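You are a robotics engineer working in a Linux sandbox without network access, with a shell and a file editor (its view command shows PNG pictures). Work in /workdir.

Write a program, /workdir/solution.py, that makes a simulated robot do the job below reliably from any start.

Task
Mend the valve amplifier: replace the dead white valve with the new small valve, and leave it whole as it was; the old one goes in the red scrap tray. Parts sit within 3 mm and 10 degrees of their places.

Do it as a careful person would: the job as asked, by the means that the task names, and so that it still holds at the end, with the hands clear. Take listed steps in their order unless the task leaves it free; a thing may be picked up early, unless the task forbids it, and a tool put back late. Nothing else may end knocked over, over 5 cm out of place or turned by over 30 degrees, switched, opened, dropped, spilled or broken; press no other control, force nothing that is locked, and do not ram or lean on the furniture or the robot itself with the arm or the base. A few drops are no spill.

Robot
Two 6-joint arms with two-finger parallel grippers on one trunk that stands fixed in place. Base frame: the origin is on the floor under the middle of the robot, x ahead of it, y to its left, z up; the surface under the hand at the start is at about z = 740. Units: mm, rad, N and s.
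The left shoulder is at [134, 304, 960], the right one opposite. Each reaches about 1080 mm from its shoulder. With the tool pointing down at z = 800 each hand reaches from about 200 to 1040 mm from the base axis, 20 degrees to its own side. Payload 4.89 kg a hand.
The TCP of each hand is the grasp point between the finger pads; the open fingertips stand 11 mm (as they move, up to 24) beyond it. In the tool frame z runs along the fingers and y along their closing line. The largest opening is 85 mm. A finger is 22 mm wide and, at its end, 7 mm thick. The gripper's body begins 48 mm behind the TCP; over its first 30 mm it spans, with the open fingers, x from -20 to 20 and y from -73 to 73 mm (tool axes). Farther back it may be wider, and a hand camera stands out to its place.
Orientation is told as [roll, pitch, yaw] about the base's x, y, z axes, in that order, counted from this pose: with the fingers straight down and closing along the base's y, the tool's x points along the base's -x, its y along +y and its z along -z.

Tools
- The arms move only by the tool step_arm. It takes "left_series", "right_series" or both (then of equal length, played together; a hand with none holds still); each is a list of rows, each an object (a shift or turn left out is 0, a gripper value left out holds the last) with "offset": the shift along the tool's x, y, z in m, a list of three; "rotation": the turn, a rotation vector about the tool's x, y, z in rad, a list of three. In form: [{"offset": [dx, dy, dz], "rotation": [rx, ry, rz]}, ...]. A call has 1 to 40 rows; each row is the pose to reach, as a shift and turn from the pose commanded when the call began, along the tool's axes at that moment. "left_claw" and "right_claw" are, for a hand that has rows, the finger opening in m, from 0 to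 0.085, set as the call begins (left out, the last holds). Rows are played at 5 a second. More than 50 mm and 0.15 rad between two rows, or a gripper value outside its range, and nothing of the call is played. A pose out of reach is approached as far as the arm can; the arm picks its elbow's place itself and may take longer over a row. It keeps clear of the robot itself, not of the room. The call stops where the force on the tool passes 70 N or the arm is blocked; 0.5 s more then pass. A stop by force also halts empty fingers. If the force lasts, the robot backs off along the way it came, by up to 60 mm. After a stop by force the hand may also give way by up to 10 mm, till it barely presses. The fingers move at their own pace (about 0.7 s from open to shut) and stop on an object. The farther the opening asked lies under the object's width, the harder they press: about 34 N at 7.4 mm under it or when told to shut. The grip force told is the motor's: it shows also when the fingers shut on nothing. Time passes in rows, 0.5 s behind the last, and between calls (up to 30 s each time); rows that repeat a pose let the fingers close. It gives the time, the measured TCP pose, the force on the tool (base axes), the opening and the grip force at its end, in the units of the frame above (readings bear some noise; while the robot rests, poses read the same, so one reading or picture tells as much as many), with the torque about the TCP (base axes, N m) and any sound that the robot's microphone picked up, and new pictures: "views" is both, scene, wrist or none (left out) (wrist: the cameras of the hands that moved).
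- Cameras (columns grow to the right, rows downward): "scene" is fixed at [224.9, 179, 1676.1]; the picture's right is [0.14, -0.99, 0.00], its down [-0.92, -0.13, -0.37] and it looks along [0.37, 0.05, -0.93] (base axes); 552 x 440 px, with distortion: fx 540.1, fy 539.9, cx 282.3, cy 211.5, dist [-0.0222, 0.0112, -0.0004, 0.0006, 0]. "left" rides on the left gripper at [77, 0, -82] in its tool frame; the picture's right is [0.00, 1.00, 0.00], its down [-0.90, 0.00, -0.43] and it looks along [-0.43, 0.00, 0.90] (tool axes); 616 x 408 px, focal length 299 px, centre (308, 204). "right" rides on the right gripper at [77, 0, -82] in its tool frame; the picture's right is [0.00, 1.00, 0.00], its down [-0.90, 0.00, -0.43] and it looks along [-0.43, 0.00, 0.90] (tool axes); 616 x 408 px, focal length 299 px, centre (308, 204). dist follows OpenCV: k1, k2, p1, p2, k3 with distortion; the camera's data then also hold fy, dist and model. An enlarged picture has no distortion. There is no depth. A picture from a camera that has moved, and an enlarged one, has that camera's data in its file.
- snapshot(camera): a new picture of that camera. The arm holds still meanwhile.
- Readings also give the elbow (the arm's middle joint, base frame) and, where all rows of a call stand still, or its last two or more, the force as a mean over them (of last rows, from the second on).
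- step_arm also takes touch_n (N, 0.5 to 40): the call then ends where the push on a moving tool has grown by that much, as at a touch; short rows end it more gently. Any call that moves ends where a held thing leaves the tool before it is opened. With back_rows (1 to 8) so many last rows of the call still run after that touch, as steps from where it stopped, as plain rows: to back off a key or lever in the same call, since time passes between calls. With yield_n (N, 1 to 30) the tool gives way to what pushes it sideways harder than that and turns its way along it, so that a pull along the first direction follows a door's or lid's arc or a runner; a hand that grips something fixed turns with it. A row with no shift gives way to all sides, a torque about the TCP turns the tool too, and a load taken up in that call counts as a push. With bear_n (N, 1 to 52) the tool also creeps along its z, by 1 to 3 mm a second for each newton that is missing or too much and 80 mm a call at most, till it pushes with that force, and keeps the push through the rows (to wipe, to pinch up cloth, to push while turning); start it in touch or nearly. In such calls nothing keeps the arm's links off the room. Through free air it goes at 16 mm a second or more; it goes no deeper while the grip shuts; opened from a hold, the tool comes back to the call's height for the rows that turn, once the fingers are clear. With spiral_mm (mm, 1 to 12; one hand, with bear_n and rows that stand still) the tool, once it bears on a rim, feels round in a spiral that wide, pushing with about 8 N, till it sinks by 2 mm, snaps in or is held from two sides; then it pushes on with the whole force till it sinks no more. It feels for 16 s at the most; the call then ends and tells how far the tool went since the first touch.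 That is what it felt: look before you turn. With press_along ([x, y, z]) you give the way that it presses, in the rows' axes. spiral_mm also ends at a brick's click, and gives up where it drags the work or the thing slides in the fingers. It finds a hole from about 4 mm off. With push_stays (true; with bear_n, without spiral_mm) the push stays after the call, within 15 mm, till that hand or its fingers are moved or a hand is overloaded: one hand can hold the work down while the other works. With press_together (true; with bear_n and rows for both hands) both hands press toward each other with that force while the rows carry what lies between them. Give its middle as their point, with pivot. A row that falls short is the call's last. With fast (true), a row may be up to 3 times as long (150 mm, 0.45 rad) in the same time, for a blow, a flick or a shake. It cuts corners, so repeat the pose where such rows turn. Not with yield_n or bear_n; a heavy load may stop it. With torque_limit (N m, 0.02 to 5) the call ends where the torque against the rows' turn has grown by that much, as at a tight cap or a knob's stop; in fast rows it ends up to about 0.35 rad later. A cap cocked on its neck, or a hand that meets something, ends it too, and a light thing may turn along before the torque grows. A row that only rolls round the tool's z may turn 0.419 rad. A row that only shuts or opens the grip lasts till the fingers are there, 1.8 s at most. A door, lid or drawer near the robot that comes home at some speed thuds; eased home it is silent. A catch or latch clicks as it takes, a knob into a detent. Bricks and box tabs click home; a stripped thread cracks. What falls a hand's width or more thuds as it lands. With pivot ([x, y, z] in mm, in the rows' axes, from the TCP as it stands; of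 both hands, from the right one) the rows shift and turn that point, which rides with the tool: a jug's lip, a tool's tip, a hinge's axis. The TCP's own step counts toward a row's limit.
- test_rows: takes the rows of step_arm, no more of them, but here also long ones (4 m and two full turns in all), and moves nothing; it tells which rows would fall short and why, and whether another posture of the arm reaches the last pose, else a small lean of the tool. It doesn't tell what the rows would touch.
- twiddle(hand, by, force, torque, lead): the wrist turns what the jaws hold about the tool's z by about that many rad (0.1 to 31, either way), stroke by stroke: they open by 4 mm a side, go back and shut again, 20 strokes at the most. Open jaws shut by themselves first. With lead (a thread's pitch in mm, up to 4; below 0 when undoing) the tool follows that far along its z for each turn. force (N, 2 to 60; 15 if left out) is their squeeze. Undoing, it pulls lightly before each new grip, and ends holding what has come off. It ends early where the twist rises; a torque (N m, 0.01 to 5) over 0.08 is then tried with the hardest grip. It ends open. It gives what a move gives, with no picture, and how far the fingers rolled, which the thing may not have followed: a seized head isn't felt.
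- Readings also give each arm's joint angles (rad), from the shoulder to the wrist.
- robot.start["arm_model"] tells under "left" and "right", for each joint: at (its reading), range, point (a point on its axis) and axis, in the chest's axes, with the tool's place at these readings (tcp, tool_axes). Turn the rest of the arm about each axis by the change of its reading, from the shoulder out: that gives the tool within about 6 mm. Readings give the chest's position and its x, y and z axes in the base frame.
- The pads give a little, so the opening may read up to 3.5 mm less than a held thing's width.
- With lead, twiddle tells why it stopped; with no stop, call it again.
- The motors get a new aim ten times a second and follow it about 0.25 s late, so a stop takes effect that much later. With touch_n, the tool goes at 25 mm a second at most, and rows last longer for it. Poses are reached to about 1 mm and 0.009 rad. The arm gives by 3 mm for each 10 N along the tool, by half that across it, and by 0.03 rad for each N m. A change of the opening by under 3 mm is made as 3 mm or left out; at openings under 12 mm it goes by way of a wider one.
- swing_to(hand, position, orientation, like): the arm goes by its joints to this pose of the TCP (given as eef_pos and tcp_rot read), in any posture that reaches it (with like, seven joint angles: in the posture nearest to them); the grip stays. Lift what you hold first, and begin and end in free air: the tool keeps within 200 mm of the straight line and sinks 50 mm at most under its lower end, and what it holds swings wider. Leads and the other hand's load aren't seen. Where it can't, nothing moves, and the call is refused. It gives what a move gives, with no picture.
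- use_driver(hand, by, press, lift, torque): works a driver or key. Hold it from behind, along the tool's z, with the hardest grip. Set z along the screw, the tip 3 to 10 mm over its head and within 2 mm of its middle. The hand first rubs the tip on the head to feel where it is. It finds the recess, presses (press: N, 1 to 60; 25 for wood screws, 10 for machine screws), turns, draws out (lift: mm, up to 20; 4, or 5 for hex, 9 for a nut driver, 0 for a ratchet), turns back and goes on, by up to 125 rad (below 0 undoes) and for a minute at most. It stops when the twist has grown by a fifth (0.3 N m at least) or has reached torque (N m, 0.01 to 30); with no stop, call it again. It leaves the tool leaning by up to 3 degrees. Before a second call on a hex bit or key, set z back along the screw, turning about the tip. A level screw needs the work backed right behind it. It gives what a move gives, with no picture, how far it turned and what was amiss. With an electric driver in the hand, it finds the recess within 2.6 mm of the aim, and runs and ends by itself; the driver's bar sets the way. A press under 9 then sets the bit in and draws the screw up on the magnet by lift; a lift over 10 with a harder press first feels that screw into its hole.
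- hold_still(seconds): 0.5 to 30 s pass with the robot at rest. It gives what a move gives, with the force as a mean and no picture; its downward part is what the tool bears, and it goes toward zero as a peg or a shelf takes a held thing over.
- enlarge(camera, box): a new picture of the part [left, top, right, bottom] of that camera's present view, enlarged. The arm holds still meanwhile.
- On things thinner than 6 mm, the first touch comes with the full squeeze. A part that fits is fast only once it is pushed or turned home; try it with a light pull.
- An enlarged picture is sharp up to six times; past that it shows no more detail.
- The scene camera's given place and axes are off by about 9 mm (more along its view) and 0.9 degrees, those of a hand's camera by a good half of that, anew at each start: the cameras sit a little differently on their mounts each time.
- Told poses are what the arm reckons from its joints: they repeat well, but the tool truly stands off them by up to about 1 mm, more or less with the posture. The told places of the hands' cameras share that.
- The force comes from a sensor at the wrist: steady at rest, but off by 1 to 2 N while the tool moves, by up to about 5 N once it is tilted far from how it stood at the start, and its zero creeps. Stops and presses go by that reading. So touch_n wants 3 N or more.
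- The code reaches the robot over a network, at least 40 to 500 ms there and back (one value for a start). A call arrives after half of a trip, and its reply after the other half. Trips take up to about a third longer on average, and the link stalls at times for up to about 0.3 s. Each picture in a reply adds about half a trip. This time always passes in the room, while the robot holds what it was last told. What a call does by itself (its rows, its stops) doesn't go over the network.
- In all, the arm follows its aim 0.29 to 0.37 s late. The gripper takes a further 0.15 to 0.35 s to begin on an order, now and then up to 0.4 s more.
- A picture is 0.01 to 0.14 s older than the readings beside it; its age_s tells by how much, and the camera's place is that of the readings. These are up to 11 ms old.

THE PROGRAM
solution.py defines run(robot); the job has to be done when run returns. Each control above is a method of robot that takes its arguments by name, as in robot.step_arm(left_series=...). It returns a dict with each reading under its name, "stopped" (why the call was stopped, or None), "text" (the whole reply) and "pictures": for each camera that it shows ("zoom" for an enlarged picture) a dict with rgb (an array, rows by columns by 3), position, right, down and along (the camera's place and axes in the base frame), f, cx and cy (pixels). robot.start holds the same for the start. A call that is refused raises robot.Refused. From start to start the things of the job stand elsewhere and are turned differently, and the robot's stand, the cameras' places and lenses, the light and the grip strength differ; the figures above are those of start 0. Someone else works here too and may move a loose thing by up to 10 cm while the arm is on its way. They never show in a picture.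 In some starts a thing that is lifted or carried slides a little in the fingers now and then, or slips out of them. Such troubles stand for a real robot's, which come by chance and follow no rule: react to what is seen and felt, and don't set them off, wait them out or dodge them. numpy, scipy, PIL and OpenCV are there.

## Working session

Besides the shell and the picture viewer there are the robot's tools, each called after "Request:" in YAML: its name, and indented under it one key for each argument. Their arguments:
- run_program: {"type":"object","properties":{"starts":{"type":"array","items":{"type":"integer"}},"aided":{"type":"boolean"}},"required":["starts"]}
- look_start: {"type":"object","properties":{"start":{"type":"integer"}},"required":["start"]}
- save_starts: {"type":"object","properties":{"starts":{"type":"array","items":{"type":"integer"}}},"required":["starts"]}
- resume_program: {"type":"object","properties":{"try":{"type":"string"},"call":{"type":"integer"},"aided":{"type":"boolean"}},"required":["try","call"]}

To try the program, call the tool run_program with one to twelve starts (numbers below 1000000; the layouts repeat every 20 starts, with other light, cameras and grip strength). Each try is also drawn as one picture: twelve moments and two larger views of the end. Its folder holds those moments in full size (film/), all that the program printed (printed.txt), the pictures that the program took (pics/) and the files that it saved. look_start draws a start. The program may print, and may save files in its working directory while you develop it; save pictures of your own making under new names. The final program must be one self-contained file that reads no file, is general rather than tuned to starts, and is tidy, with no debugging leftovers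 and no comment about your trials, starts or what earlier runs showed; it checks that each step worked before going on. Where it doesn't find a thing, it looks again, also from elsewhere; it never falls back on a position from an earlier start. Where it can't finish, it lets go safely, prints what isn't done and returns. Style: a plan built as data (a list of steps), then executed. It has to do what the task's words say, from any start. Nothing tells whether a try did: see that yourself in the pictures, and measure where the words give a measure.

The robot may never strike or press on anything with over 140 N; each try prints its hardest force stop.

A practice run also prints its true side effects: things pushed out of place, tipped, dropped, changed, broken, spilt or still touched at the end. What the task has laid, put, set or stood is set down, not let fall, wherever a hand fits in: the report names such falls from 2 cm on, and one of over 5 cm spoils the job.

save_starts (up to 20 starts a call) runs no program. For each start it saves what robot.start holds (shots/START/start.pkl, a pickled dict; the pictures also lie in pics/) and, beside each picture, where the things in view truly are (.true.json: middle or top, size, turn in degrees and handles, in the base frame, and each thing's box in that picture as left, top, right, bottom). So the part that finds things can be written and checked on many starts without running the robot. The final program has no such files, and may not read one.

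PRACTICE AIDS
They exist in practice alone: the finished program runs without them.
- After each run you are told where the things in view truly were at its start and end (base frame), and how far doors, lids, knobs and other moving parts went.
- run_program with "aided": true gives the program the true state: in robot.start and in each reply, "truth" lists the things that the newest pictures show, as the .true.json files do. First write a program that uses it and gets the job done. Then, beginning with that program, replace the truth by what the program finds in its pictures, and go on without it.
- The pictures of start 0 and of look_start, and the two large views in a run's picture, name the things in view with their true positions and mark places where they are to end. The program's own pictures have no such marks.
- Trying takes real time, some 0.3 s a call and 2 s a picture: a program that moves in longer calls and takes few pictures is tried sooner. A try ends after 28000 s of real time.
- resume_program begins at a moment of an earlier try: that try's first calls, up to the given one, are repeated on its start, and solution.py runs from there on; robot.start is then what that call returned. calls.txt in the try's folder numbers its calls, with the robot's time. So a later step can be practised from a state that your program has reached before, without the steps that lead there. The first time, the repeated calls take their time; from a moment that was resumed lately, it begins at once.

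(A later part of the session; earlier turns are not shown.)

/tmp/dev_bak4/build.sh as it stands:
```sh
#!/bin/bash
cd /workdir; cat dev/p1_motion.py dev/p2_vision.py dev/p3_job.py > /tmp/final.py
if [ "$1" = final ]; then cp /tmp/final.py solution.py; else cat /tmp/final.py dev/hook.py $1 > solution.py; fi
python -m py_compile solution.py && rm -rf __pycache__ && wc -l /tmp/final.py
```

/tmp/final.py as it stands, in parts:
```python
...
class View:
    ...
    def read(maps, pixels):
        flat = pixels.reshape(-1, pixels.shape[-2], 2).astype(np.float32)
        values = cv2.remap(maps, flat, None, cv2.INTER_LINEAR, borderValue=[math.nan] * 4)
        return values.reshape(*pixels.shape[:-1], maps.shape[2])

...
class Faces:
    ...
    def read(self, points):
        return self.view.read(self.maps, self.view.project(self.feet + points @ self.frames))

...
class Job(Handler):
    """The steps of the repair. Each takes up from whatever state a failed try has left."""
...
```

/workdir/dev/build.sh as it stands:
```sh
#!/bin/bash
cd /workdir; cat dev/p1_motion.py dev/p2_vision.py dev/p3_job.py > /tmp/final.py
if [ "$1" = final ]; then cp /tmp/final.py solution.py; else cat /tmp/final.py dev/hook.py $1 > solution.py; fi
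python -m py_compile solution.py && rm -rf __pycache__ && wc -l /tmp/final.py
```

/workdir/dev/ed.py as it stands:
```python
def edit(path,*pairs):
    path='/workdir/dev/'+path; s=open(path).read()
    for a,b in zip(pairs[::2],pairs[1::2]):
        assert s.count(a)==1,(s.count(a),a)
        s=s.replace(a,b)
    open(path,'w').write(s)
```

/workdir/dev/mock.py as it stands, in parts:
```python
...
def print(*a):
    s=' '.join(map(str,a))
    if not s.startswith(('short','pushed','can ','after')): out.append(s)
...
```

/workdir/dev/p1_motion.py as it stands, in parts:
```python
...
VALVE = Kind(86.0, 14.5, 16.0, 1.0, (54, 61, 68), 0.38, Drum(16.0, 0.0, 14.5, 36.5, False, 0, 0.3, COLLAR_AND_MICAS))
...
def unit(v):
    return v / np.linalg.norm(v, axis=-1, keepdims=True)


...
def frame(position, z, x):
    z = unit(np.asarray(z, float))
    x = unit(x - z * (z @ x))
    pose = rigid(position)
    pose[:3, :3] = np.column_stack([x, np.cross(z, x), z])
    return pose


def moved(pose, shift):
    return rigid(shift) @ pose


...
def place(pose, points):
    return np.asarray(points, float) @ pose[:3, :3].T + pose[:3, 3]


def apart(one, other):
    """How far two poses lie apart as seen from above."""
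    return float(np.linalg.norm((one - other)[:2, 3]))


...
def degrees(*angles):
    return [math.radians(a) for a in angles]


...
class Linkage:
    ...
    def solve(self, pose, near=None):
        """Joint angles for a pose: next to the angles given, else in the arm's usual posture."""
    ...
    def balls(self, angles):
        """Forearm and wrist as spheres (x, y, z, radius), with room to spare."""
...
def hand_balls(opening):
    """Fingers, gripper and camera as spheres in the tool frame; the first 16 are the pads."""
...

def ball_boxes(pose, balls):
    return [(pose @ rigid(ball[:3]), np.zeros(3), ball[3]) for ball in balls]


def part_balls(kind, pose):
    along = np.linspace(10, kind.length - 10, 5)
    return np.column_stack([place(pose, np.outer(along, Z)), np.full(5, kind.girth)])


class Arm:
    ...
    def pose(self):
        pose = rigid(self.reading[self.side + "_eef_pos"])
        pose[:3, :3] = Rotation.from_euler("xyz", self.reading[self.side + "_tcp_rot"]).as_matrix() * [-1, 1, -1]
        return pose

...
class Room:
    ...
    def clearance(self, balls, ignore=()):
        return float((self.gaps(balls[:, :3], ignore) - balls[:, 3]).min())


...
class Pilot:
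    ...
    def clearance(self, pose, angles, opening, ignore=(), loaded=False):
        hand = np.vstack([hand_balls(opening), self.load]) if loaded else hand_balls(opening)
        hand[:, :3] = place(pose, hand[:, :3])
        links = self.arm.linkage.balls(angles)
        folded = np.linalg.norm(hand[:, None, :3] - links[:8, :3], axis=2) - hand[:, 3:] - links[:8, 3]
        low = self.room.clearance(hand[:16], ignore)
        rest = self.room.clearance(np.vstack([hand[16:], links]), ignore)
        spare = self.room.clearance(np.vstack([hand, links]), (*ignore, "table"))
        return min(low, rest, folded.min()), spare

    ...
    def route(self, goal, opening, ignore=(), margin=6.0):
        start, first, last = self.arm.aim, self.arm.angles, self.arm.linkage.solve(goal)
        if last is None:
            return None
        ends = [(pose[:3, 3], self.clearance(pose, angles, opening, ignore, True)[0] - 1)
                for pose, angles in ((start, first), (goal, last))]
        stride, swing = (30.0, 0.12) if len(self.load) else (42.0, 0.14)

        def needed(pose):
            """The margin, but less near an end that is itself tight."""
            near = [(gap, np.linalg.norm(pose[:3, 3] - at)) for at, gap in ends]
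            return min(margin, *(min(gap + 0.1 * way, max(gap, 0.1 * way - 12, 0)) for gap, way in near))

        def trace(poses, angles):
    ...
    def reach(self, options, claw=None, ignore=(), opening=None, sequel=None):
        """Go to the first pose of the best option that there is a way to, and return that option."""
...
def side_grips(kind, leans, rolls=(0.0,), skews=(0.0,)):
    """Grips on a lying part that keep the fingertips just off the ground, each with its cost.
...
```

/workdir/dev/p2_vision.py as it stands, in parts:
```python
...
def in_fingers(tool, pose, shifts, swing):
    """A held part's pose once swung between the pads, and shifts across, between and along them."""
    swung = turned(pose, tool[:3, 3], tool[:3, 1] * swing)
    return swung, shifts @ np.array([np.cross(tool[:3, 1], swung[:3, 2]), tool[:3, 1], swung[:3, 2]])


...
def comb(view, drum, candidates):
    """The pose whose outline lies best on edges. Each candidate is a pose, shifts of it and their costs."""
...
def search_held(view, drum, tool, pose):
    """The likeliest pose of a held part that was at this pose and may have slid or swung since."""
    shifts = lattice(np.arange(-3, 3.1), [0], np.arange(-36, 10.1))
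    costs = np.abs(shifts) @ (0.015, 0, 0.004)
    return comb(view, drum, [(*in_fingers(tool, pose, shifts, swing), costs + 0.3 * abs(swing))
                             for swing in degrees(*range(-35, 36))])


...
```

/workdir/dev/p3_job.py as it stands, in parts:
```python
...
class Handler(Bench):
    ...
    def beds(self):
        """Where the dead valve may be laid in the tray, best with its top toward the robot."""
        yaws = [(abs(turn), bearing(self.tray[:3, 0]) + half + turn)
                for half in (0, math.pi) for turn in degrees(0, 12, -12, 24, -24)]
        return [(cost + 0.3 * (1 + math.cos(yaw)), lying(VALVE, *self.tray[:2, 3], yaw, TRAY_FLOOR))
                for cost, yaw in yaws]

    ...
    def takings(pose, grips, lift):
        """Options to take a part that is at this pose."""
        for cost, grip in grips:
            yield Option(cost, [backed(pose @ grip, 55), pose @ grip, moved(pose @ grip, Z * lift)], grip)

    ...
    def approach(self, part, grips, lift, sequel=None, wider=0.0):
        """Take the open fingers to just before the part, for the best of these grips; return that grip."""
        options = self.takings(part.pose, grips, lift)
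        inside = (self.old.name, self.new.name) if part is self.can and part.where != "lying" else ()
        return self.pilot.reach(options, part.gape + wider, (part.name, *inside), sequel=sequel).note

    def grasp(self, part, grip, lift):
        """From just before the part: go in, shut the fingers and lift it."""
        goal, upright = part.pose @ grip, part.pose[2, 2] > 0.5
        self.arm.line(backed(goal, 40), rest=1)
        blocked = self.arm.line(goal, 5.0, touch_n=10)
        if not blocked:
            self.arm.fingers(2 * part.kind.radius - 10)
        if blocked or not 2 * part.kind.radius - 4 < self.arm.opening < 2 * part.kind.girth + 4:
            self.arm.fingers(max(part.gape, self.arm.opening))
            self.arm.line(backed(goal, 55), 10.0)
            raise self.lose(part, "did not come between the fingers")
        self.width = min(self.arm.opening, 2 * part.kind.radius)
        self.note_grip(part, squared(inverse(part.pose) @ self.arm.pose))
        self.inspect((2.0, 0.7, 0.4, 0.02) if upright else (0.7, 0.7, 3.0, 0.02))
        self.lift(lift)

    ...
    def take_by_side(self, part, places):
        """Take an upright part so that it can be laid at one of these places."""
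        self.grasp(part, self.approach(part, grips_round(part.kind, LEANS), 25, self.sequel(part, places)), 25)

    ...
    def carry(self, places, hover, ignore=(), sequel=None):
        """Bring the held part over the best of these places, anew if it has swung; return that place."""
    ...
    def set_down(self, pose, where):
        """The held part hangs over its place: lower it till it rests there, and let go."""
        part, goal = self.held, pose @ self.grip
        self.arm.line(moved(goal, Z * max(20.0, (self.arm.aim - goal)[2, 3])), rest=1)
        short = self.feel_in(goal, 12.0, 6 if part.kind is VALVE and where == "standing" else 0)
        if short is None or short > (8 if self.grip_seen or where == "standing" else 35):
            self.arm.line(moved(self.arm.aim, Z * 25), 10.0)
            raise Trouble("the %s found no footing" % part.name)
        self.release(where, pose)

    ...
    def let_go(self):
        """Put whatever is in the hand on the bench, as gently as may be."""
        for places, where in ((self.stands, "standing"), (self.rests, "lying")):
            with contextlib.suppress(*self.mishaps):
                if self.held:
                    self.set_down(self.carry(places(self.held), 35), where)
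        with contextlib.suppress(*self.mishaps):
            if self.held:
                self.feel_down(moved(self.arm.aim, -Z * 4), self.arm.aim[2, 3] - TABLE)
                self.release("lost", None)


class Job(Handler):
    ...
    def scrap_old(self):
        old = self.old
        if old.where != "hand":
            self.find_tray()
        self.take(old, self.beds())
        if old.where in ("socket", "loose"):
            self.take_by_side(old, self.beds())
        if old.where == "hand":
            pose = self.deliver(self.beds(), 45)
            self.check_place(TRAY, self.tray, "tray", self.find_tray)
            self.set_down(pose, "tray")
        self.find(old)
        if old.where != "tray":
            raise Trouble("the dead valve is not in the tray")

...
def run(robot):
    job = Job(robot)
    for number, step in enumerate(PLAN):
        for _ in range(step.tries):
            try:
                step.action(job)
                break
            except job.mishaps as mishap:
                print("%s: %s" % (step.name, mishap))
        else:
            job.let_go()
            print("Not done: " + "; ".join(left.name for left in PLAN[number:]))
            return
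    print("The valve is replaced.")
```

```bash
cd /workdir && cat dev/hook.py; dev/sum 027; W=170 dev/lg 027_start215 60 400 | grep -v "^[0-9]* align\|shoot" | tail -90
```

```text
# ---- development only
import pickle as _pk, traceback as _tb, time as _time
_log = open("log.txt", "w"); _shots = []; _truth = {}; _now = [0.0]; _calls = [0]
np.set_printoptions(precision=1, suppress=True, linewidth=200)
_print = print
def _say(*a):
    _print("[%3d %5.1f]" % (_calls[0], _now[0]), *a, file=_log, flush=True)
def print(*a):
    _say("PRINT", *a); _print(*a)
def _pp(p):
    return "%s z%s x%s" % (p[:3, 3], np.round(p[:3, 2] * 100).astype(int), np.round(p[:3, 0] * 100).astype(int))
class _Robot:
    def __init__(s, r): s._r = r; s.start = r.start; s.Refused = r.Refused; s._t(r.start)
    def _t(s, rep):
        for t in rep.get("truth", []) or []:
            if t["name"] in ("new small valve", "dead white valve", "blue shielding can", "valve block", "red scrap tray", "valve amplifier chassis"):
                v = (t["centre"], t["yaw"], t["tilt"])
                if _truth.get(t["name"]) != v: _say("   truth", t["name"], *v)
                _truth[t["name"]] = v
    def __getattr__(s, n):
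        f = getattr(s._r, n)
        def g(**k):
            _calls[0] += 1
            rep = f(**k); _now[0] = rep.get("t", _now[0])
            if n == "step_arm":
                rows = k.get("left_series") or k.get("right_series")
                _say("  arm", len(rows), {a: b for a, b in k.items() if "series" not in a and a != "press_along"}, rep["left_eef_pos"], rep["left_tcp_rot"], "F", rep["left_ft_force"], "o", rep["left_opening"], rep["stopped"] or "", rep.get("heard", ""))
            s._t(rep)
            return rep
        return g
_shoot = Eyes.shoot
def _shoot2(self, *a, **k):
    v = _shoot(self, *a, **k); v.n = len(_shots); v.marks = []
    _shots.append(dict(rgb=v.rgb.astype(np.uint8), told=v.told, error=v.mount_error, f=v.focal, centre=v.centre, scale=v.scale, tool=self.arm.pose, opening=self.arm.opening,
                       marks=v.marks, call=_calls[0], blind=np.packbits(np.isnan(v.soft[..., 0]))))
    return v
Eyes.shoot = _shoot2
_search, _align, _stripe, _calibrate = search, align, stripe, calibrate
def search(views, t, *a, **k):
    f = _search(views, t, *a, **k)
    _say("  search", [v.n for v in views], list(t.probes)[0], "%.2f" % f.score, place(f.pose, t.centre), "%.0f" % math.degrees(t.yaw_of(f.pose)))
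    for v in views: v.marks.append(("s", f.score, v.project(place(f.pose, np.vstack(list(t.probes.values()))))))
    return f
def align(vs, drum, *a, **k):
    f = _align(vs, drum, *a, **k)
    _say("  align", vs[0].n, "%.2f" % f.score, _pp(f.pose))
    for v in vs: v.marks.append(("a", f.score, outline(v, drum, f.pose)[1]))
    return f
_hunt = hunt
def hunt(vs, kind, *a):
    f = _hunt(vs, kind, *a)
    _say("  hunt", [v.n for v in vs], "%.2f" % f.score, "mid", middle(kind, f.pose), np.round(100 * f.pose[:3, 2]), "w %.2f" % whiteness(vs, f.pose))
    for v in vs: v.marks.append(("s", f.score, np.vstack([outline(v, kind.drum, f.pose)[1], v.project(place(f.pose, np.outer(range(0, 87, 6), Z)))])))
    return f
_pinpoint = pinpoint
def pinpoint(v, t, *a):
    f = _pinpoint(v, t, *a)
    _say("  pinpoint", v.n, list(t.probes)[0], "%.2f" % f.score, place(f.pose, t.centre))
    return f
def stripe(v, pose):
    f = _stripe(v, pose)
    _say("  stripe", v.n, "%.2f" % f.score, "%.1f" % math.degrees(bearing(f.pose[:3, 0])))
    v.marks.append(("t", f.score, v.project(place(f.pose, lattice([16], [0], range(16, 36, 3))))))
    return f
def calibrate(views, can):
    f = _calibrate(views, can); e = views[0].mount_error
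    _say("  calibrate %.2f" % f.score, _pp(f.pose), e[:3], np.degrees(e[3:]))
    return f
def _wrap(cls, name):
    f = getattr(cls, name)
    def g(self, *a, **k):
        t0 = _time.process_time(); r = f(self, *a, **k)
        if name == "reach": _say(" reach cost %.2f" % r.cost, _pp(r.poses[0]), "cpu %.1f" % (_time.process_time() - t0))
        if name == "note_grip": _say(" held", a[0].name, "in tool", _pp(inverse(a[1])))
        if name == "note" and a[1] != "hand": _say(" note", a[0].name, a[1], "" if a[0].pose is None else "mid %s z%s" % (middle(a[0].kind, a[0].pose), np.round(100 * a[0].pose[:3, 2])))
        return r
    setattr(cls, name, g)
_wrap(Pilot, "reach"); _wrap(Bench, "note_grip"); _wrap(Bench, "note")
def _named(step):
    def act(job):
        _say("STEP", step.name); _jobs[:] = [job]; return step.action(job)
    return step._replace(action=act)
_jobs = []
PLAN = [_named(s) for s in PLAN]
_run = run
def run(robot):
    try:
        _run(_Robot(robot))
    except Exception:
        _say(_tb.format_exc()); raise
    finally:
        _pk.dump(_shots, open("shots.pkl", "wb"))
        if _jobs: _pk.dump(dict(groups=_jobs[0].room.groups, angles=_jobs[0].arm.angles, aim=_jobs[0].arm.aim, load=_jobs[0].pilot.load, crossings=_jobs[0].pilot.crossings), open("state.pkl", "wb"))
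027_start212: DROP dead valve front|dead valve hand|dead valve the dead valve found no footing|DROP new valve block|new valve hand|DROP new valve block|arm has no room there|arm has no room there|arm has no room there|arm has no room there|arm has no room there|arm has no room there|new valve gave up|The valve is replaced.| 0 blocked
027_start214: DROP dead valve tray|dead valve hand|DROP dead valve front|dead valve hand|DROP dead valve gap|dead valve hand|it fell short|DROP new valve side|new valve hand|DROP new valve block|new valve hand|The valve is replaced.| 0 blocked
027_start215: DROP dead valve deck|dead valve hand|DROP dead valve front|dead valve hand|DROP dead valve gap|dead valve tray|DROP new valve block|new valve has slipped out of the fingers|new valve lies awkwardly|new valve lies awkwardly|new valve lies awkwardly|new valve lies awkwardly|new valve lies awkwardly|new valve gave up|The valve is replaced.| 0 blocked
027_start216: DROP dead valve front|dead valve hand|DROP dead valve deck|arm has no room there|dead valve hand|DROP dead valve gap|dead valve hand|dead valve the arm has no room there|new valve the arm has no room there|The valve is replaced.| 0 blocked
310 held new valve in tool [53.3 -0. 11.2] z[-100 0 -4] x[4 0 -100]
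312 arm 26 {'touch_n': 5} [465.9, 290.2, 766.2] [-0.002, 0.04, -2.618] F [0.2, -0.6, -0.5] o 28.4 stopped in row 18 (left hand): TOUCH
312 truth new [476, 296, 756] -65.0 93
313 truth new [476, 296, 756] -64.0 92
313 note new valve lying mid [474.5 295.6 756. ] z[-87. -50. 0.]
314 PRINT play: the new valve lies awkwardly
314 note new valve lost mid [474.5 295.6 756. ] z[-87. -50. 0.]
315 reach cost 0.40 [458.1 252.7 885.1] z[5 14 -99] x[-36 -92 -15]
317 reach cost 0.28 [457.5 338.3 885.1] z[5 -14 -99] x[-36 92 -15]
319 reach cost 0.14 [496.1 295.3 891.3] z[-34 0 -94] x[-94 0 34]
320 hunt [113, 114, 115] 0.67 mid [476.2 296.1 757.5] [-88. -48. -5.] w 0.19
320 note new valve lying mid [475.3 296.1 757. ] z[-87. -49. -2.]
321 reach cost 0.26 [464.8 290.3 820.8] z[1 1 -100] x[87 49 2]
325 truth new [476, 297, 756] -64.0 92
325 held new valve in tool [54.1 -0. 8.9] z[-100 0 0] x[0 0 -100]
326 held new valve in tool [54.2 -0.2 10.2] z[-100 0 -1] x[1 0 -100]
327 truth new [476, 297, 796] -64.0 92
328 held new valve in tool [53.9 -0.5 9.7] z[-100 0 -1] x[1 0 -100]
329 truth new [476, 295, 810] -64.0 92
329 reach cost 5.11 [465.1 289.7 820.1] z[1 1 -100] x[87 50 1]
330 held new valve in tool [53.8 -0.3 10.4] z[-100 0 -2] x[2 0 -100]
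332 arm 26 {'touch_n': 5} [465, 289.7, 765.8] [-0.004, 0.016, -2.618] F [0.1, -0.5, -0.4] o 28.4 stopped in row 19 (left hand): TOUCH
332 truth new [475, 296, 756] -64.0 92
333 truth new [475, 296, 756] -63.0 92
333 note new valve lying mid [474.5 295.6 756. ] z[-87. -50. 0.]
334 note new valve lost mid [474.5 295.6 756. ] z[-87. -50. 0.]
335 reach cost 0.40 [458.1 252.7 885.1] z[5 14 -99] x[-36 -92 -15]
337 reach cost 0.28 [457.5 338.3 885.1] z[5 -14 -99] x[-36 92 -15]
339 reach cost 0.14 [496.1 295.3 891.3] z[-34 0 -94] x[-94 0 34]
340 hunt [120, 121, 122] 0.66 mid [475.6 296. 757.2] [-87. -49. -6.] w 0.16
340 note new valve lying mid [474.5 296. 757. ] z[-87. -49. -2.]
341 reach cost 0.26 [464. 290. 820.8] z[2 1 -100] x[87 49 2]
345 truth new [475, 296, 756] -64.0 92
345 held new valve in tool [53.9 0. 9. ] z[-100 0 0] x[0 0 -100]
346 held new valve in tool [53.4 -0.3 10.5] z[-100 0 -2] x[2 0 -100]
347 truth new [475, 296, 796] -64.0 92
348 held new valve in tool [53.6 -0.4 11.1] z[-100 0 -4] x[4 0 -100]
349 truth new [476, 295, 810] -65.0 93
349 reach cost 5.11 [465.1 289.8 819.9] z[4 2 -100] x[87 50 4]
350 held new valve in tool [53.6 -0.3 10.4] z[-100 0 -4] x[4 0 -100]
352 arm 26 {'touch_n': 5} [465.4, 290.1, 766.2] [0.002, 0.038, -2.615] F [-0.3, -0.6, 0.1] o 28.0 stopped in row 17 (left hand): TOUCH
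352 truth new [476, 296, 756] -65.0 93
353 truth new [476, 296, 756] -63.0 92
353 note new valve lying mid [474.5 295.6 756. ] z[-87. -50. 0.]
354 note new valve lost mid [474.5 295.6 756. ] z[-87. -50. 0.]
355 reach cost 0.40 [458.1 252.7 885.1] z[5 14 -99] x[-36 -92 -15]
357 reach cost 0.28 [457.5 338.3 885.1] z[5 -14 -99] x[-36 92 -15]
359 reach cost 0.14 [496.1 295.3 891.3] z[-34 0 -94] x[-94 0 34]
360 hunt [127, 128, 129] 0.67 mid [475.4 296.8 758.1] [-89. -46. -2.] w 0.17
360 note new valve lying mid [475. 296.4 757.3] z[-87. -49. -1.]
361 reach cost 0.26 [464.9 290.7 821.2] z[1 0 -100] x[87 49 1]
365 truth new [476, 297, 756] -64.0 92
365 held new valve in tool [53.5 -0. 8.9] z[-100 0 0] x[0 0 -100]
366 held new valve in tool [53.3 -0.3 10.3] z[-100 0 -2] x[2 0 -100]
367 truth new [475, 297, 795] -64.0 92
368 held new valve in tool [53.3 -0.3 10.8] z[-100 0 -3] x[3 0 -100]
369 truth new [476, 296, 810] -66.0 93
369 reach cost 5.11 [465.4 290.1 820.4] z[2 1 -100] x[87 50 3]
370 held new valve in tool [53.4 -0.3 11.1] z[-100 0 -5] x[5 0 -100]
371 truth new [476, 296, 810] -67.0 94
372 arm 26 {'touch_n': 5} [465.6, 289.7, 767] [0, 0.047, -2.614] F [1.1, 0, 0] o 28.4 stopped in row 17 (left hand): TOUCH
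372 truth new [476, 296, 757] -67.0 94
373 truth new [476, 296, 756] -64.0 92
373 note new valve lying mid [474.5 295.6 756. ] z[-87. -50. 0.]
374 note new valve lost mid [474.5 295.6 756. ] z[-87. -50. 0.]
375 reach cost 0.40 [458.1 252.7 885.1] z[5 14 -99] x[-36 -92 -15]
377 reach cost 0.28 [457.5 338.3 885.1] z[5 -14 -99] x[-36 92 -15]
379 reach cost 0.14 [496.1 295.3 891.3] z[-34 0 -94] x[-94 0 34]
380 hunt [134, 135, 136] 0.67 mid [476. 296.6 757.7] [-89. -46. -5.] w 0.15
380 note new valve lying mid [475.4 295.9 756.8] z[-87. -49. -2.]
381 reach cost 0.26 [464.9 290. 820.6] z[1 1 -100] x[87 49 2]
385 held new valve in tool [54.1 -0. 8.9] z[-100 0 0] x[0 0 -100]
386 held new valve in tool [53.7 -0.3 10.2] z[-100 0 -2] x[2 0 -100]
387 truth new [476, 296, 796] -64.0 92
388 held new valve in tool [53.7 -0.2 10.5] z[-100 0 -3] x[3 0 -100]
389 truth new [475, 296, 810] -64.0 93
389 reach cost 5.11 [465.1 289.9 820.1] z[2 1 -100] x[87 50 3]
390 held new valve in tool [53.9 -0.3 10.2] z[-100 0 -3] x[3 0 -100]
391 truth new [476, 296, 810] -65.0 93
392 arm 26 {'touch_n': 5} [465.3, 289.8, 765.8] [0.007, 0.031, -2.618] F [0.2, -0.2, 0.8] o 28.0 stopped in row 19 (left hand): TOUCH
392 truth new [476, 296, 756] -65.0 93
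393 truth new [476, 296, 756] -64.0 92
393 note new valve lying mid [474.5 295.6 756. ] z[-87. -50. 0.]
394 PRINT play: the new valve lies awkwardly
394 note new valve lost mid [474.5 295.6 756. ] z[-87. -50. 0.]
395 reach cost 0.40 [458.1 252.7 885.1] z[5 14 -99] x[-36 -92 -15]
397 reach cost 0.28 [457.5 338.3 885.1] z[5 -14 -99] x[-36 92 -15]
399 reach cost 0.14 [496.1 295.3 891.3] z[-34 0 -94] x[-94 0 34]
400 hunt [141, 142, 143] 0.66 mid [476.1 296. 757.4] [-87. -49. -5.] w 0.21
400 note new valve lying mid [475.3 295.8 757.1] z[-87. -50. -2.]
```

```bash
cd /workdir && W=170 dev/lg 027_start216 95 400 | grep -v "^[0-9]* align\|shoot" | tail -75
```

```text
95 note dead valve lost mid [505.8 340.5 756. ] z[-87. -50. 0.]
96 reach cost 0.16 [489. 297.5 885.2] z[5 14 -99] x[-36 -92 -15]
98 reach cost 0.28 [489.1 383.6 885.2] z[5 -14 -99] x[-36 92 -15]
100 reach cost 0.14 [527.1 340.6 891.5] z[-34 0 -94] x[-94 0 34]
101 hunt [35, 36, 37] 0.74 mid [484.7 325.1 759.4] [-86. -51. -0.] w 0.96
101 note dead valve lying mid [484.7 325.1 757.5] z[-87. -50. 3.]
102 reach cost 0.26 [476.9 320.7 821.8] z[-3 -2 -100] x[87 50 -3]
105 held dead valve in tool [53.9 0. 9.5] z[-100 0 0] x[0 0 -100]
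106 held dead valve in tool [53.9 -0.2 9.6] z[-100 0 0] x[0 0 -100]
107 truth dead [484, 325, 796] 119.0 92
108 held dead valve in tool [54.7 -0.3 9.4] z[-100 0 -1] x[1 0 -100]
109 truth dead [598, 78, 828] 148.0 94
109 reach cost 0.11 [592.5 69.2 839.4] z[0 0 -100] x[50 87 0]
109 INJECT dead valve deck
109 note dead valve lost mid [598.5 79.7 830.3] z[-50. -87. 1.]
110 truth dead [584, 79, 811] 119.0 98
111 truth can [474, 160, 786] -90.0 0
111 truth dead [510, 154, 756] 162.0 92
111 note dead valve lost mid [598.5 79.7 830.3] z[-50. -87. 1.]
112 reach cost 0.29 [692.5 79.7 926.5] z[-43 0 -90] x[-90 0 43]
113 hunt [40] 0.71 mid [514.1 154.6 759.4] [-36. -93. -12.] w 1.13
114 reach cost 0.14 [497.3 111.6 888.5] z[5 14 -99] x[-36 -92 -15]
116 reach cost 0.43 [497.4 197.7 888.5] z[5 -14 -99] x[-36 92 -15]
118 reach cost 0.44 [535.5 154.6 894.9] z[-34 0 -94] x[-94 0 34]
119 hunt [41, 42, 43] 0.63 mid [511.1 154.6 756.9] [-27. -96. -5.] w 1.06
119 note dead valve lying mid [511. 154.7 756.7] z[-28. -96. -2.]
120 reach cost 4.45 [505.6 116.1 820.6] z[-3 22 -97] x[-15 96 22]
124 truth can [463, 161, 786] -84.0 0
124 truth dead [500, 162, 756] -176.0 92
124 held dead valve in tool [66.5 -0. 26.1] z[-98 0 -21] x[21 0 -98]
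125 held dead valve in tool [66.5 1.9 26.1] z[-98 0 -21] x[21 0 -98]
126 truth dead [500, 162, 795] -176.0 92
127 held dead valve in tool [73.1 2.6 27.6] z[-98 0 -20] x[20 0 -98]
127 PRINT play: the arm has no room there
127 PRINT got: dead valve hand
127 INJECT dead valve gap
127 note dead valve lost mid [501.4 163.1 795.5] z[15. -99. -3.]
128 truth dead [508, 152, 756] -175.0 92
129 note dead valve lost mid [501.4 163.1 795.5] z[15. -99. -3.]
130 reach cost 0.12 [595.4 163.1 926.5] z[-43 0 -90] x[-90 0 43]
131 hunt [47] 0.50 mid [425.8 166.2 754.4] [-43. 29. -86.] w 0.77
132 reach cost 0.15 [409. 123.2 883.5] z[5 14 -99] x[-36 -92 -15]
134 reach cost 0.28 [409.1 209.3 883.5] z[5 -14 -99] x[-36 92 -15]
136 reach cost 0.13 [447.2 166.3 889.8] z[-34 0 -94] x[-94 0 34]
137 hunt [48, 49, 50] 0.29 mid [457.2 167.3 847.7] [22. -40. -89.] w 1.08
137 hunt [47] 0.55 mid [519.3 150. 802.1] [15. -97. 19.] w 0.45
138 reach cost 0.14 [502.6 106.9 931.3] z[5 14 -99] x[-36 -92 -15]
140 reach cost 0.27 [502.7 193. 931.3] z[5 -14 -99] x[-36 92 -15]
142 reach cost 0.13 [540.7 150. 937.6] z[-34 0 -94] x[-94 0 34]
143 hunt [51, 52, 53] 0.61 mid [508.4 152.7 756.7] [12. -99. -2.] w 0.76
143 note dead valve lying mid [508.9 152.4 756.6] z[9. -100. 2.]
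144 reach cost 3.48 [507.7 80.5 814. ] z[5 64 -77] x[-16 77 62]
148 truth dead [508, 153, 756] -174.0 92
148 held dead valve in tool [52. 0. 62.6] z[-77 0 -64] x[63 14 -76]
149 held dead valve in tool [53.2 -0.3 62. ] z[-78 0 -63] x[62 14 -77]
150 truth dead [508, 153, 795] -174.0 92
151 held dead valve in tool [53.3 -0.3 61.2] z[-77 0 -63] x[63 14 -77]
151 PRINT got: dead valve hand
151 PRINT play: dead valve the arm has no room there
152 arm 40 {'touch_n': 5} [510.4, 115.6, 771.8] [0.183, 0.669, -1.361] F [0.5, -2.8, 0.5] o 28.8 stopped in row 34 (left hand): TOUCH
152 truth dead [508, 153, 756] -174.0 92
153 truth dead [509, 153, 756] -174.0 92
153 note dead valve lost mid [508.9 152.4 756.6] z[9. -100. 2.]
154 note new valve lost mid [629.5 505.8 756.7] z[13. -99. -1.]
155 reach cost 0.57 [603.7 439.7 874.2] z[12 32 -94] x[-34 -88 -34]
157 reach cost 1.94 [575.3 463.4 875.4] z[21 35 -91] x[-97 20 -15]
159 reach cost 0.90 [647.2 453.5 882.3] z[-32 39 -87] x[-94 0 34]
160 hunt [57, 58, 59] 0.64 mid [629.2 506.1 757.9] [13. -99. -4.] w 0.26
160 note new valve lying mid [629.3 505.9 756.9] z[13. -99. -1.]
160 PRINT play: new valve the arm has no room there
160 PRINT The valve is replaced.
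```

```bash
cd /workdir && W=170 dev/lg 027_start212 30 140 | grep -v "^[0-9]* align\|shoot" | grep -v " reach " | tail -90
```

```text
33 hunt [13, 14, 15] 0.35 mid [833.1 493.8 799.7] [57. 3. 82.] w 0.24
33 hunt [12] 0.37 mid [858. 474.9 756.3] [14. -97. -19.] w -0.25
35 hunt [16] 0.51 mid [644.2 190.3 839.5] [15. 33. -93.] w 0.78
41 hunt [17, 18, 19] 0.29 mid [604.6 188.4 823.6] [-89. 43. 14.] w -0.98
41 hunt [16] 0.42 mid [599.1 130.6 812.1] [-80. -43. 42.] w 0.40
43 hunt [20] 0.75 mid [498.8 334.8 753.4] [-18. 98. -2.] w 0.52
49 hunt [21, 22, 23] 0.73 mid [499. 334.5 756.4] [-16. 99. -2.] w 0.52
49 note new valve lying mid [499.1 334.9 756.3] z[-18. 98. -1.]
49 STEP take the can off and stand it aside
51 note can socket mid [624.7 165.2 840.7] z[0. 0. 100.]
54 held can in tool [0.2 0. 68. ] z[0 0 -100] x[100 0 0]
55 held can in tool [-0. 0.2 67.8] z[0 0 -100] x[100 0 0]
56 arm 14 {} [624.5, 165.4, 962.6] [-0.002, 0, -0.001] F [0.1, -0.2, -0.4] o 40.3 pop
56 truth can [624, 165, 935] -90.0 0
57 held can in tool [0.8 0.2 73.3] z[0 0 -100] x[100 0 0]
58 truth can [624, 165, 940] -90.0 0
59 held can in tool [0.7 0.1 73.8] z[0 0 -100] x[100 0 0]
60 truth can [475, 210, 821] -90.0 0
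61 held can in tool [0.3 0.1 73.4] z[0 0 -100] x[100 0 0]
63 arm 21 {'touch_n': 5} [475.6, 210.2, 814.2] [0, 0.005, -0.007] F [0.3, 0, 0.5] o 40.3 stopped in row 14 (left hand): TOUCH
63 truth can [475, 210, 786] -90.0 0
64 note can standing mid [474.5 210. 786. ] z[0. 0. 100.]
66 note can standing mid [474.3 210.3 785.4] z[0. 0. 100.]
66 STEP find the way round that the socket is keyed
68 stripe 30 1.16 179.9
68 note dead valve socket mid [624.5 165. 839. ] z[0. 0. 100.]
68 STEP play
72 arm 3 {'left_claw': 0.019} [614.2, 164.5, 860.8] [-0.003, -0.753, 0.007] F [-0.1, -0.3, 0.6] o 28.9 pop
72 held dead valve in tool [36.8 -0. 54.4] z[-68 0 -73] x[73 1 -68]
73 held dead valve in tool [35.7 0.3 54.5] z[-68 0 -73] x[73 1 -68]
74 truth dead [625, 165, 863] -90.0 0
75 held dead valve in tool [36.5 0.4 52.8] z[-70 0 -72] x[72 1 -70]
76 truth dead [416, 348, 809] 151.0 87
77 held dead valve in tool [36.7 -0.4 55. ] z[-69 0 -72] x[72 1 -69]
78 truth dead [416, 346, 809] 150.0 88
79 arm 26 {'touch_n': 5} [404.1, 325.4, 769.1] [0, 0.817, -2.099] F [1.1, 0.4, 1.4] o 28.5 stopped in row 18 (left hand): TOUCH
79 truth dead [416, 345, 757] 150.0 88
80 truth dead [415, 344, 756] 149.0 92
80 note dead valve lying mid [414.8 345.3 756. ] z[-50. -87. 0.]
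81 note dead valve lost mid [414.8 345.3 756. ] z[-50. -87. 0.]
87 hunt [34, 35, 36] 0.70 mid [415.5 344.5 756.7] [-52. -86. -3.] w 0.91
87 note dead valve lying mid [415. 344.8 756. ] z[-51. -86. -2.]
91 truth dead [415, 345, 756] 149.0 92
91 held dead valve in tool [53.9 -0. 9. ] z[-100 0 0] x[0 0 -100]
92 held dead valve in tool [53.8 -0.3 9.5] z[-100 0 -1] x[1 0 -100]
93 truth dead [415, 345, 795] 149.0 92
94 held dead valve in tool [53.9 -0.1 9. ] z[-100 0 0] x[0 0 -100]
94 INJECT dead valve front
94 note dead valve lost mid [415. 345. 796.] z[-51. -86. -2.]
95 truth dead [415, 345, 756] 151.0 92
96 note dead valve lost mid [415. 345. 796.] z[-51. -86. -2.]
98 hunt [39] 0.64 mid [414.4 345.5 755.7] [-52. -79. -33.] w 1.03
104 hunt [40, 41, 42] 0.71 mid [415.2 345.3 757.5] [-50. -87. -3.] w 0.92
104 note dead valve lying mid [415. 345.1 756.9] z[-48. -88. -2.]
108 held dead valve in tool [42. -0. 54.3] z[-77 0 -64] x[64 14 -76]
109 held dead valve in tool [41.9 -0.6 53.3] z[-77 0 -64] x[63 14 -76]
110 truth dead [415, 345, 795] 151.0 92
111 truth dead [416, 345, 795] 151.0 92
111 held dead valve in tool [42.1 -0.4 52.8] z[-77 0 -64] x[64 14 -76]
111 PRINT got: dead valve hand
112 truth dead [410, 336, 780] 145.0 27
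114 truth dead [410, 337, 780] 145.0 28
115 arm 26 {'touch_n': 5} [403.3, 325.2, 823.9] [0.004, 0.7, -2.094] F [0.8, 0.2, 1.5] o 28.5 stopped in row 2 (left hand): TOUCH
115 truth dead [410, 337, 779] 145.0 28
116 truth dead [411, 337, 805] 145.0 28
116 PRINT play: dead valve the dead valve found no footing
117 truth dead [692, 471, 838] -87.0 68
120 truth dead [692, 471, 792] -87.0 68
121 truth dead [692, 471, 817] -87.0 68
122 truth dead [405, 328, 780] 140.0 23
123 truth dead [405, 327, 780] 139.0 25
125 truth dead [406, 328, 780] 140.0 25
126 arm 21 {'touch_n': 5} [404.9, 326.9, 797.4] [-0.005, 0.693, -2.101] F [0.7, 0.5, 0.6] o 31.5 stopped in row 4 (left hand): TOUCH
126 truth dead [405, 328, 780] 140.0 32
127 truth dead [381, 288, 756] 150.0 92
127 note dead valve lying mid [414.8 345.3 756. ] z[-50. -87. 0.]
128 note new valve lost mid [499.1 334.9 756.3] z[-18. 98. -1.]
134 hunt [48, 49, 50] 0.73 mid [499.8 334.5 756.5] [-15. 99. -2.] w 0.45
134 note new valve lying mid [499.1 334.8 756.2] z[-18. 98. -2.]
138 held new valve in tool [53.4 -0. 9.7] z[-100 0 -1] x[1 0 -100]
139 held new valve in tool [53.2 0.7 10.1] z[-100 0 -1] x[1 0 -100]
140 truth new [499, 336, 795] 179.0 92
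```

```bash
cd /workdir && cp -r dev /tmp/dev_bak5 2>/dev/null; cat dev/ed.py; cat > /tmp/e1.py <<'EOF'
import sys; sys.path.insert(0, '/workdir/dev')
from ed import edit
edit('p1_motion.py',
'''            near = [(gap, np.linalg.norm(pose[:3, 3] - at)) for at, gap in ends]
            return min(margin, *(min(gap + 0.1 * way, max(gap, 0.1 * way - 12, 0)) for gap, way in near))
''',
'''            near = [(gap, apart(pose, end), np.linalg.norm((pose - end)[:3, 3])) for end, gap in ends]
            return min(margin, *(min(gap + 0.1 * aside, max(gap, 0.1 * way - 12, 0)) for gap, aside, way in near))
''',
'''        ends = [(pose[:3, 3], self.clearance(pose, angles, opening, ignore, True)[0] - 1)''',
'''        ends = [(pose, self.clearance(pose, angles, opening, ignore, True)[0] - 1)''',
'''        hand = np.vstack([hand_balls(opening), self.load]) if loaded else hand_balls(opening)
        hand[:, :3] = place(pose, hand[:, :3])
''',
'''        hand = carried(pose, np.vstack([hand_balls(opening), self.load]) if loaded else hand_balls(opening))
''',
'''def ball_boxes(pose, balls):''',
'''def carried(pose, balls):
    return np.column_stack([place(pose, balls[:, :3]), balls[:, 3]])


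def ball_boxes(pose, balls):''',
'''    along = np.linspace(10, kind.length - 10, 5)
    return np.column_stack([place(pose, np.outer(along, Z)), np.full(5, kind.girth)])
''',
'''    return carried(pose, np.array([(0, 0, z, kind.girth) for z in np.linspace(10, kind.length - 10, 5)]))
''')
edit('p2_vision.py',
'''    return comb(view, drum, [(*in_fingers(tool, pose, shifts, swing), costs + 0.3 * abs(swing))
                             for swing in degrees(*range(-35, 36))])
''',
'''    return comb(view, drum, [(*in_fingers(tool, pose, shifts, swing), costs + 0.3 * min(abs(swing), 0.6))
                             for swing in degrees(*range(-75, 76))])
''')
edit('p3_job.py',
'''        """Take the open fingers to just before the part, for the best of these grips; return that grip."""
        options = self.takings(part.pose, grips, lift)
        inside = (self.old.name, self.new.name) if part is self.can and part.where != "lying" else ()
        return self.pilot.reach(options, part.gape + wider, (part.name, *inside), sequel=sequel).note
''',
'''        """Take the open fingers to just before the part, for the best grip that catches nothing else."""
        inside = (self.old.name, self.new.name) if part is self.can and part.where != "lying" else ()
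        ignore, gape, shut = (part.name, *inside), part.gape + wider, 2 * part.kind.radius
        swept = np.vstack([hand_balls(width)[:16] for width in (shut, (shut + gape) / 2)])
        grips = [(cost, grip) for cost, grip in grips
                 if self.room.clearance(carried(part.pose @ grip, swept), (*ignore, "table")) > -1]
        return self.pilot.reach(self.takings(part.pose, grips, lift), gape, ignore, sequel=sequel).note
''',
'''        if blocked or not 2 * part.kind.radius - 4 < self.arm.opening < 2 * part.kind.girth + 4:''',
'''        if blocked or not -4 < self.arm.opening - 2 * part.kind.radius < 2:''',
'''(8 if self.grip_seen or where == "standing" else 35)''', '''(8 if self.grip_seen or where == "standing" else 60)''',
'''        for places, where in ((self.stands, "standing"), (self.rests, "lying")):
''',
'''        ways = [(self.stands, "standing"), (self.rests, "lying")]
        for places, where in ways if self.held is self.can else reversed(ways):
''',
'''                    self.set_down(self.carry(places(self.held), 35), where)''',
'''                    self.set_down(self.carry(places(self.held), 55), where)''',
'''        if old.where in ("socket", "loose"):
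            self.take_by_side(old, self.beds())''',
'''        if old.where not in ("hand", "tray"):
            self.take_by_side(old, self.beds())''',
'''        for _ in range(step.tries):
            try:
                step.action(job)
                break
            except job.mishaps as mishap:
                print("%s: %s" % (step.name, mishap))
        else:
''',
'''        for failures in range(step.tries):
            try:
                step.action(job)
                break
            except job.mishaps as mishap:
                print("%s: %s" % (step.name, mishap))
            if failures % 3 == 2:
                job.let_go()
        else:
''')
EOF
python /tmp/e1.py && dev/build.sh && awk 'length>120' dev/p*.py; python - <<'EOF'
import pickle, numpy as np
s=pickle.load(open('/workdir/runs/027_start212/state.pkl','rb'))
np.set_printoptions(precision=2,suppress=True)
for k,g in s['groups'].items(): print(k, g[0][0][:3,3], g[0][0][:3,2], g[0][0][:3,0], g[0][1])
EOF
grep -n "truth new" runs/027_start212/log.txt | tail -8
```

```text
def edit(path,*pairs):
    path='/workdir/dev/'+path; s=open(path).read()
    for a,b in zip(pairs[::2],pairs[1::2]):
        assert s.count(a)==1,(s.count(a),a)
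        s=s.replace(a,b)
    open(path,'w').write(s)
1772 /tmp/final.py
table [1000.    0.  690.] [0. 0. 1.] [1. 0. 0.] [2000. 2000.   50.]
trunk [-20.   0. 420.] [0. 0. 1.] [1. 0. 0.] [170. 520. 420.]
chassis [662.62 219.94 767.  ] [0. 0. 1.] [ 1. -0.  0.] [ 85. 170.  28.]
fittings [570.59 195.05 767.  ] [0. 0. 1.] [ 1. -0.  0.] [  8. 125.  11.]
pedals [ 853.84 -395.31  785.  ] [0. 0. 1.] [ 1. -0.  0.] [ 90. 270.  45.]
wall [ 619.19 1157.95  740.  ] [0. 0. 1.] [1.   0.01 0.  ] [2000.  500. 2000.]
leaflet [902.36 338.01 868.18] [0.44 0.06 0.9 ] [ 0.89  0.12 -0.44] [ 12. 214. 152.]
block [662.6  467.09 751.  ] [0. 0. 1.] [0.94 0.33 0.  ] [30. 30. 11.]
tray [750.6  -30.01 742.  ] [0. 0. 1.] [0.97 0.25 0.  ] [65. 45.  2.]
can [474.34 210.29 785.43] [0. 0. 1.] [-1.  0.  0.] [ 0.  0. 34.]
dead valve [414.78 345.25 756.  ] [-0.5  -0.87  0.  ] [ 0.12 -0.07  0.99] [ 0.  0. 31.]
new valve [846.01 604.79 756.86] [ 0.29 -0.96 -0.02] [ 0.01 -0.02  1.  ] [ 0.  0. 31.]
315:[163 399.1]    truth new small valve [505.0, 435.0, 756.0] -47.0 92
317:[164 400.8]    truth new small valve [503.0, 437.0, 756.0] -159.0 92
335:[175 430.7]    truth new small valve [503.0, 437.0, 756.0] -145.0 92
340:[177 433.4]    truth new small valve [503.0, 437.0, 795.0] -145.0 92
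344:[179 437.7]    truth new small valve [638.0, 487.0, 784.0] -116.0 91
349:[180 439.5]    truth new small valve [636.0, 502.0, 771.0] 89.0 53
351:[181 442.2]    truth new small valve [847.0, 605.0, 756.0] 66.0 92
354:[182 444.4]    truth new small valve [847.0, 605.0, 756.0] 61.0 92
```

```bash
cd /workdir && cat dev/off.py | head -50; cat dev/mk; ls shots | head -30; W=200 dev/lg 027_start212 183 200 | cut -c1-160 | head -30
```

```text
"""offline access to a run's own pictures"""
import sys,json,glob,os,pickle
os.environ['OMP_NUM_THREADS']='1'; os.environ['OPENBLAS_NUM_THREADS']='1'
for _f in ('p1_motion','p2_vision','p3_job'): exec(compile(open(f'/workdir/dev/{_f}.py').read(),_f,'exec'))
np.set_printoptions(precision=2,suppress=True,linewidth=170)
def nums(run): return sorted(int(os.path.basename(f)[:3]) for f in glob.glob(f'/workdir/runs/{run}/pics/*_zoom.png'))
def pic(run,n):
    p=json.load(open(f'/workdir/runs/{run}/pics/{n:03d}_zoom.json')); p['rgb']=cv2.imread(f'/workdir/runs/{run}/pics/{n:03d}_zoom.png')[...,::-1].copy(); return p
def vw(run,n,err,target):
    p=pic(run,n); d=(np.array(target,float)-p['position'])@np.array(p['along']); return View(p,err,d)
def cal(run,sock):
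    err=np.zeros(6); t=(*sock,DECK+60); ns=nums(run)[3:9]
    f=calibrate([vw(run,n,err,t) for n in ns],rigid((*sock,DECK)))
    return err,f
def clues(view,t,pose):
    return np.tanh(t.rule(**{k:view.means(place(pose,p)[None]) for k,p in t.probes.items()})).ravel()
def from_shot(s):
    T=s['told']; v=View(dict(position=T[:3,3],along=T[:3,2],right=T[:3,0],f=s['f'],cx=s['centre'][0]+.5,cy=s['centre'][1]+.5,rgb=s['rgb']),s['error'],s['f']/s['scale'])
    b=s['blind']; h,w=s['rgb'].shape[:2]
    if b.ndim==1: b=np.unpackbits(b)[:h*w].reshape(h,w)
    b=b.astype(bool); v.sharp[b]=np.nan; v.soft[b]=np.nan
    return v
#!/bin/bash
cd /workdir; (python dev/mock.py $1 $3 > /tmp/a.txt 2>&1 &  python dev/mock.py $2 $3 > /tmp/b.txt 2>&1; wait); cat /tmp/a.txt /tmp/b.txt | cut -c1-${W:-330}
0
1
10
11
12
13
14
15
16
17
18
19
2
3
4
5
6
7
8
9
183 hunt [65] 0.37 mid [616.2 406. 804.4] [-94. -2. -34.] w 0.45
184 reach cost 0.41 [727.4 483.2 922.5] z[-43 20 -88] x[-90 0 43]
185 hunt [66] 0.35 mid [688.6 387.7 847.8] [-88. 1. -47.] w 0.40
186 reach cost 1.24 [819. 483. 944.1] z[-5 20 -98] x[-100 0 5]
187 hunt [67] 0.71 mid [848.5 609.3 750.1] [29. -96. -2.] w 0.18
188 reach cost 1.34 [790.9 533.9 849. ] z[37 41 -84] x[-31 -79 -52]
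190 reach cost 2.84 [784.3 542.7 851.2] z[36 37 -85] x[-59 -61 -52]
192 reach cost 1.67 [816.3 556.6 872.4] z[5 39 -92] x[-100 0 -5]
193 hunt [68, 69, 70] 0.61 mid [847.9 608. 755.6] [33. -94. -9.] w 0.12
193 align 68 0.66 [834.3 646.9 757.5] z[29 -96 -3] x[1 -2 100]
193 note new valve lying mid [846.8 605.7 756.4] z[29. -96. -3.]
193 PRINT play: the arm has no room there
193 note new valve lost mid [846.8 605.7 756.4] z[29. -96. -3.]
194 reach cost 1.31 [789.1 530.3 855.2] z[37 41 -84] x[-31 -79 -52]
196 reach cost 2.54 [792.9 562.9 874.8] z[21 35 -91] x[-97 20 -15]
198 reach cost 1.63 [814.5 553. 878.7] z[5 39 -92] x[-100 0 -5]
199 hunt [71, 72, 73] 0.56 mid [843.7 605.4 756.3] [36. -93. -5.] w 0.27
199 align 71 0.67 [833.7 645.9 757.5] z[29 -96 -1] x[1 -1 100]
199 note new valve lying mid [846.1 604.7 756.9] z[29. -96. -1.]
199 PRINT play: the arm has no room there
199 note new valve lost mid [846.1 604.7 756.9] z[29. -96. -1.]
200 reach cost 1.31 [788.5 529.3 855.7] z[37 41 -84] x[-31 -79 -52]
```

```bash
cd /workdir && cat >> dev/off.py <<'EOF'
class _R:
    class Refused(Exception): pass
def job_of(run, start):
    r=_R(); r.start=pickle.load(open(f'/workdir/shots/{start%20}/start.pkl','rb')); s=pickle.load(open(f'/workdir/runs/{run}/state.pkl','rb'))
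    j=Job(r); g=s['groups']; j.room.groups=g
    j.socket=frame(place(g['fittings'][1][0],-Z*7),Z,-g['chassis'][0][0][:3,0]); j.block=moved(g['block'][0][0],-Z*11); j.tray=moved(g['tray'][0][0],-Z*2)
    j.pilot.crossings=s['crossings']; return j
def why(j,pose,opening,ignore):
    a=j.arm.linkage.solve(pose)
    if a is None: return 'reach'
    hand=carried(pose,hand_balls(opening)); links=j.arm.linkage.balls(a); out=[]
    for n in j.room.groups:
        if n in ignore: continue
        ig=[k for k in j.room.groups if k!=n]
        for nm,b in (('pads',hand[:16]),('hand',hand[16:]),('links',links)):
            c=j.room.clearance(b,ig)
            if c<0: out.append('%s/%s %.0f'%(nm,n,c))
    return ' '.join(out) or 'ok'
EOF
cat > /tmp/t20.py <<'EOF'
exec(open('/workdir/dev/off.py').read())
j=job_of('027_start212',212)
ax=unit(np.array([.29,-.96,0])); pose=frame(np.array([846,604.7,756.])-43*ax,ax,Z)
for cost,grip in side_grips(VALVE,degrees(24,36,46),degrees(0,16,-16)):
    t=pose@grip
    if abs(grip[2,3]-60)<30: print('%.1f'%cost,t[:3,3],t[:3,2],t[:3,0],why(j,t,48,('new valve',)))
EOF
python /tmp/t20.py | head -40
```

```text
0.0 [850.67 589.24 767.57] [-0.12  0.39 -0.91] [-0.26  0.87  0.41] links/wall -7 hand/leaflet -47 links/leaflet -45
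0.2 [850.67 589.24 767.57] [-0.12  0.39 -0.91] [ 0.26 -0.87 -0.41] links/wall -7 hand/leaflet -47 links/leaflet -45
0.3 [852.7  582.54 767.57] [-0.12  0.39 -0.91] [-0.26  0.87  0.41] links/wall -1 hand/leaflet -48 links/leaflet -46
0.6 [852.7  582.54 767.57] [-0.12  0.39 -0.91] [ 0.26 -0.87 -0.41] links/wall -1 hand/leaflet -48 links/leaflet -46
0.7 [854.72 575.84 767.57] [-0.12  0.39 -0.91] [-0.26  0.87  0.41] hand/leaflet -49 links/leaflet -47
0.9 [854.72 575.84 767.57] [-0.12  0.39 -0.91] [ 0.26 -0.87 -0.41] hand/leaflet -49 links/leaflet -47
0.2 [851.55 586.34 767.26] [-0.17  0.56 -0.81] [-0.23  0.77  0.59] hand/leaflet -56 links/leaflet -56
0.4 [851.55 586.34 767.26] [-0.17  0.56 -0.81] [ 0.23 -0.77 -0.59] hand/leaflet -56 links/leaflet -56
0.6 [853.57 579.63 767.26] [-0.17  0.56 -0.81] [-0.23  0.77  0.59] hand/leaflet -57 links/leaflet -57
0.8 [853.57 579.63 767.26] [-0.17  0.56 -0.81] [ 0.23 -0.77 -0.59] hand/leaflet -57 links/leaflet -57
0.9 [855.6  572.93 767.26] [-0.17  0.56 -0.81] [-0.23  0.77  0.59] hand/leaflet -58 links/leaflet -58
1.1 [855.6  572.93 767.26] [-0.17  0.56 -0.81] [ 0.23 -0.77 -0.59] hand/leaflet -58 links/leaflet -58
0.4 [852.23 584.06 766.2 ] [-0.21  0.69 -0.69] [-0.2   0.66  0.72] hand/leaflet -57 links/leaflet -65
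0.6 [852.23 584.06 766.2 ] [-0.21  0.69 -0.69] [ 0.2  -0.66 -0.72] hand/leaflet -57 links/leaflet -65
0.7 [854.26 577.36 766.2 ] [-0.21  0.69 -0.69] [-0.2   0.66  0.72] hand/leaflet -58 links/leaflet -64
0.9 [854.26 577.36 766.2 ] [-0.21  0.69 -0.69] [ 0.2  -0.66 -0.72] hand/leaflet -58 links/leaflet -64
1.1 [856.28 570.66 766.2 ] [-0.21  0.69 -0.69] [-0.2   0.66  0.72] pads/leaflet -2 hand/leaflet -57 links/leaflet -63
1.3 [856.28 570.66 766.2 ] [-0.21  0.69 -0.69] [ 0.2  -0.66 -0.72] pads/leaflet -2 hand/leaflet -57 links/leaflet -63
```

```bash
cd /workdir && dev/mk 0-9 10-19
```

```text
(no output)
```

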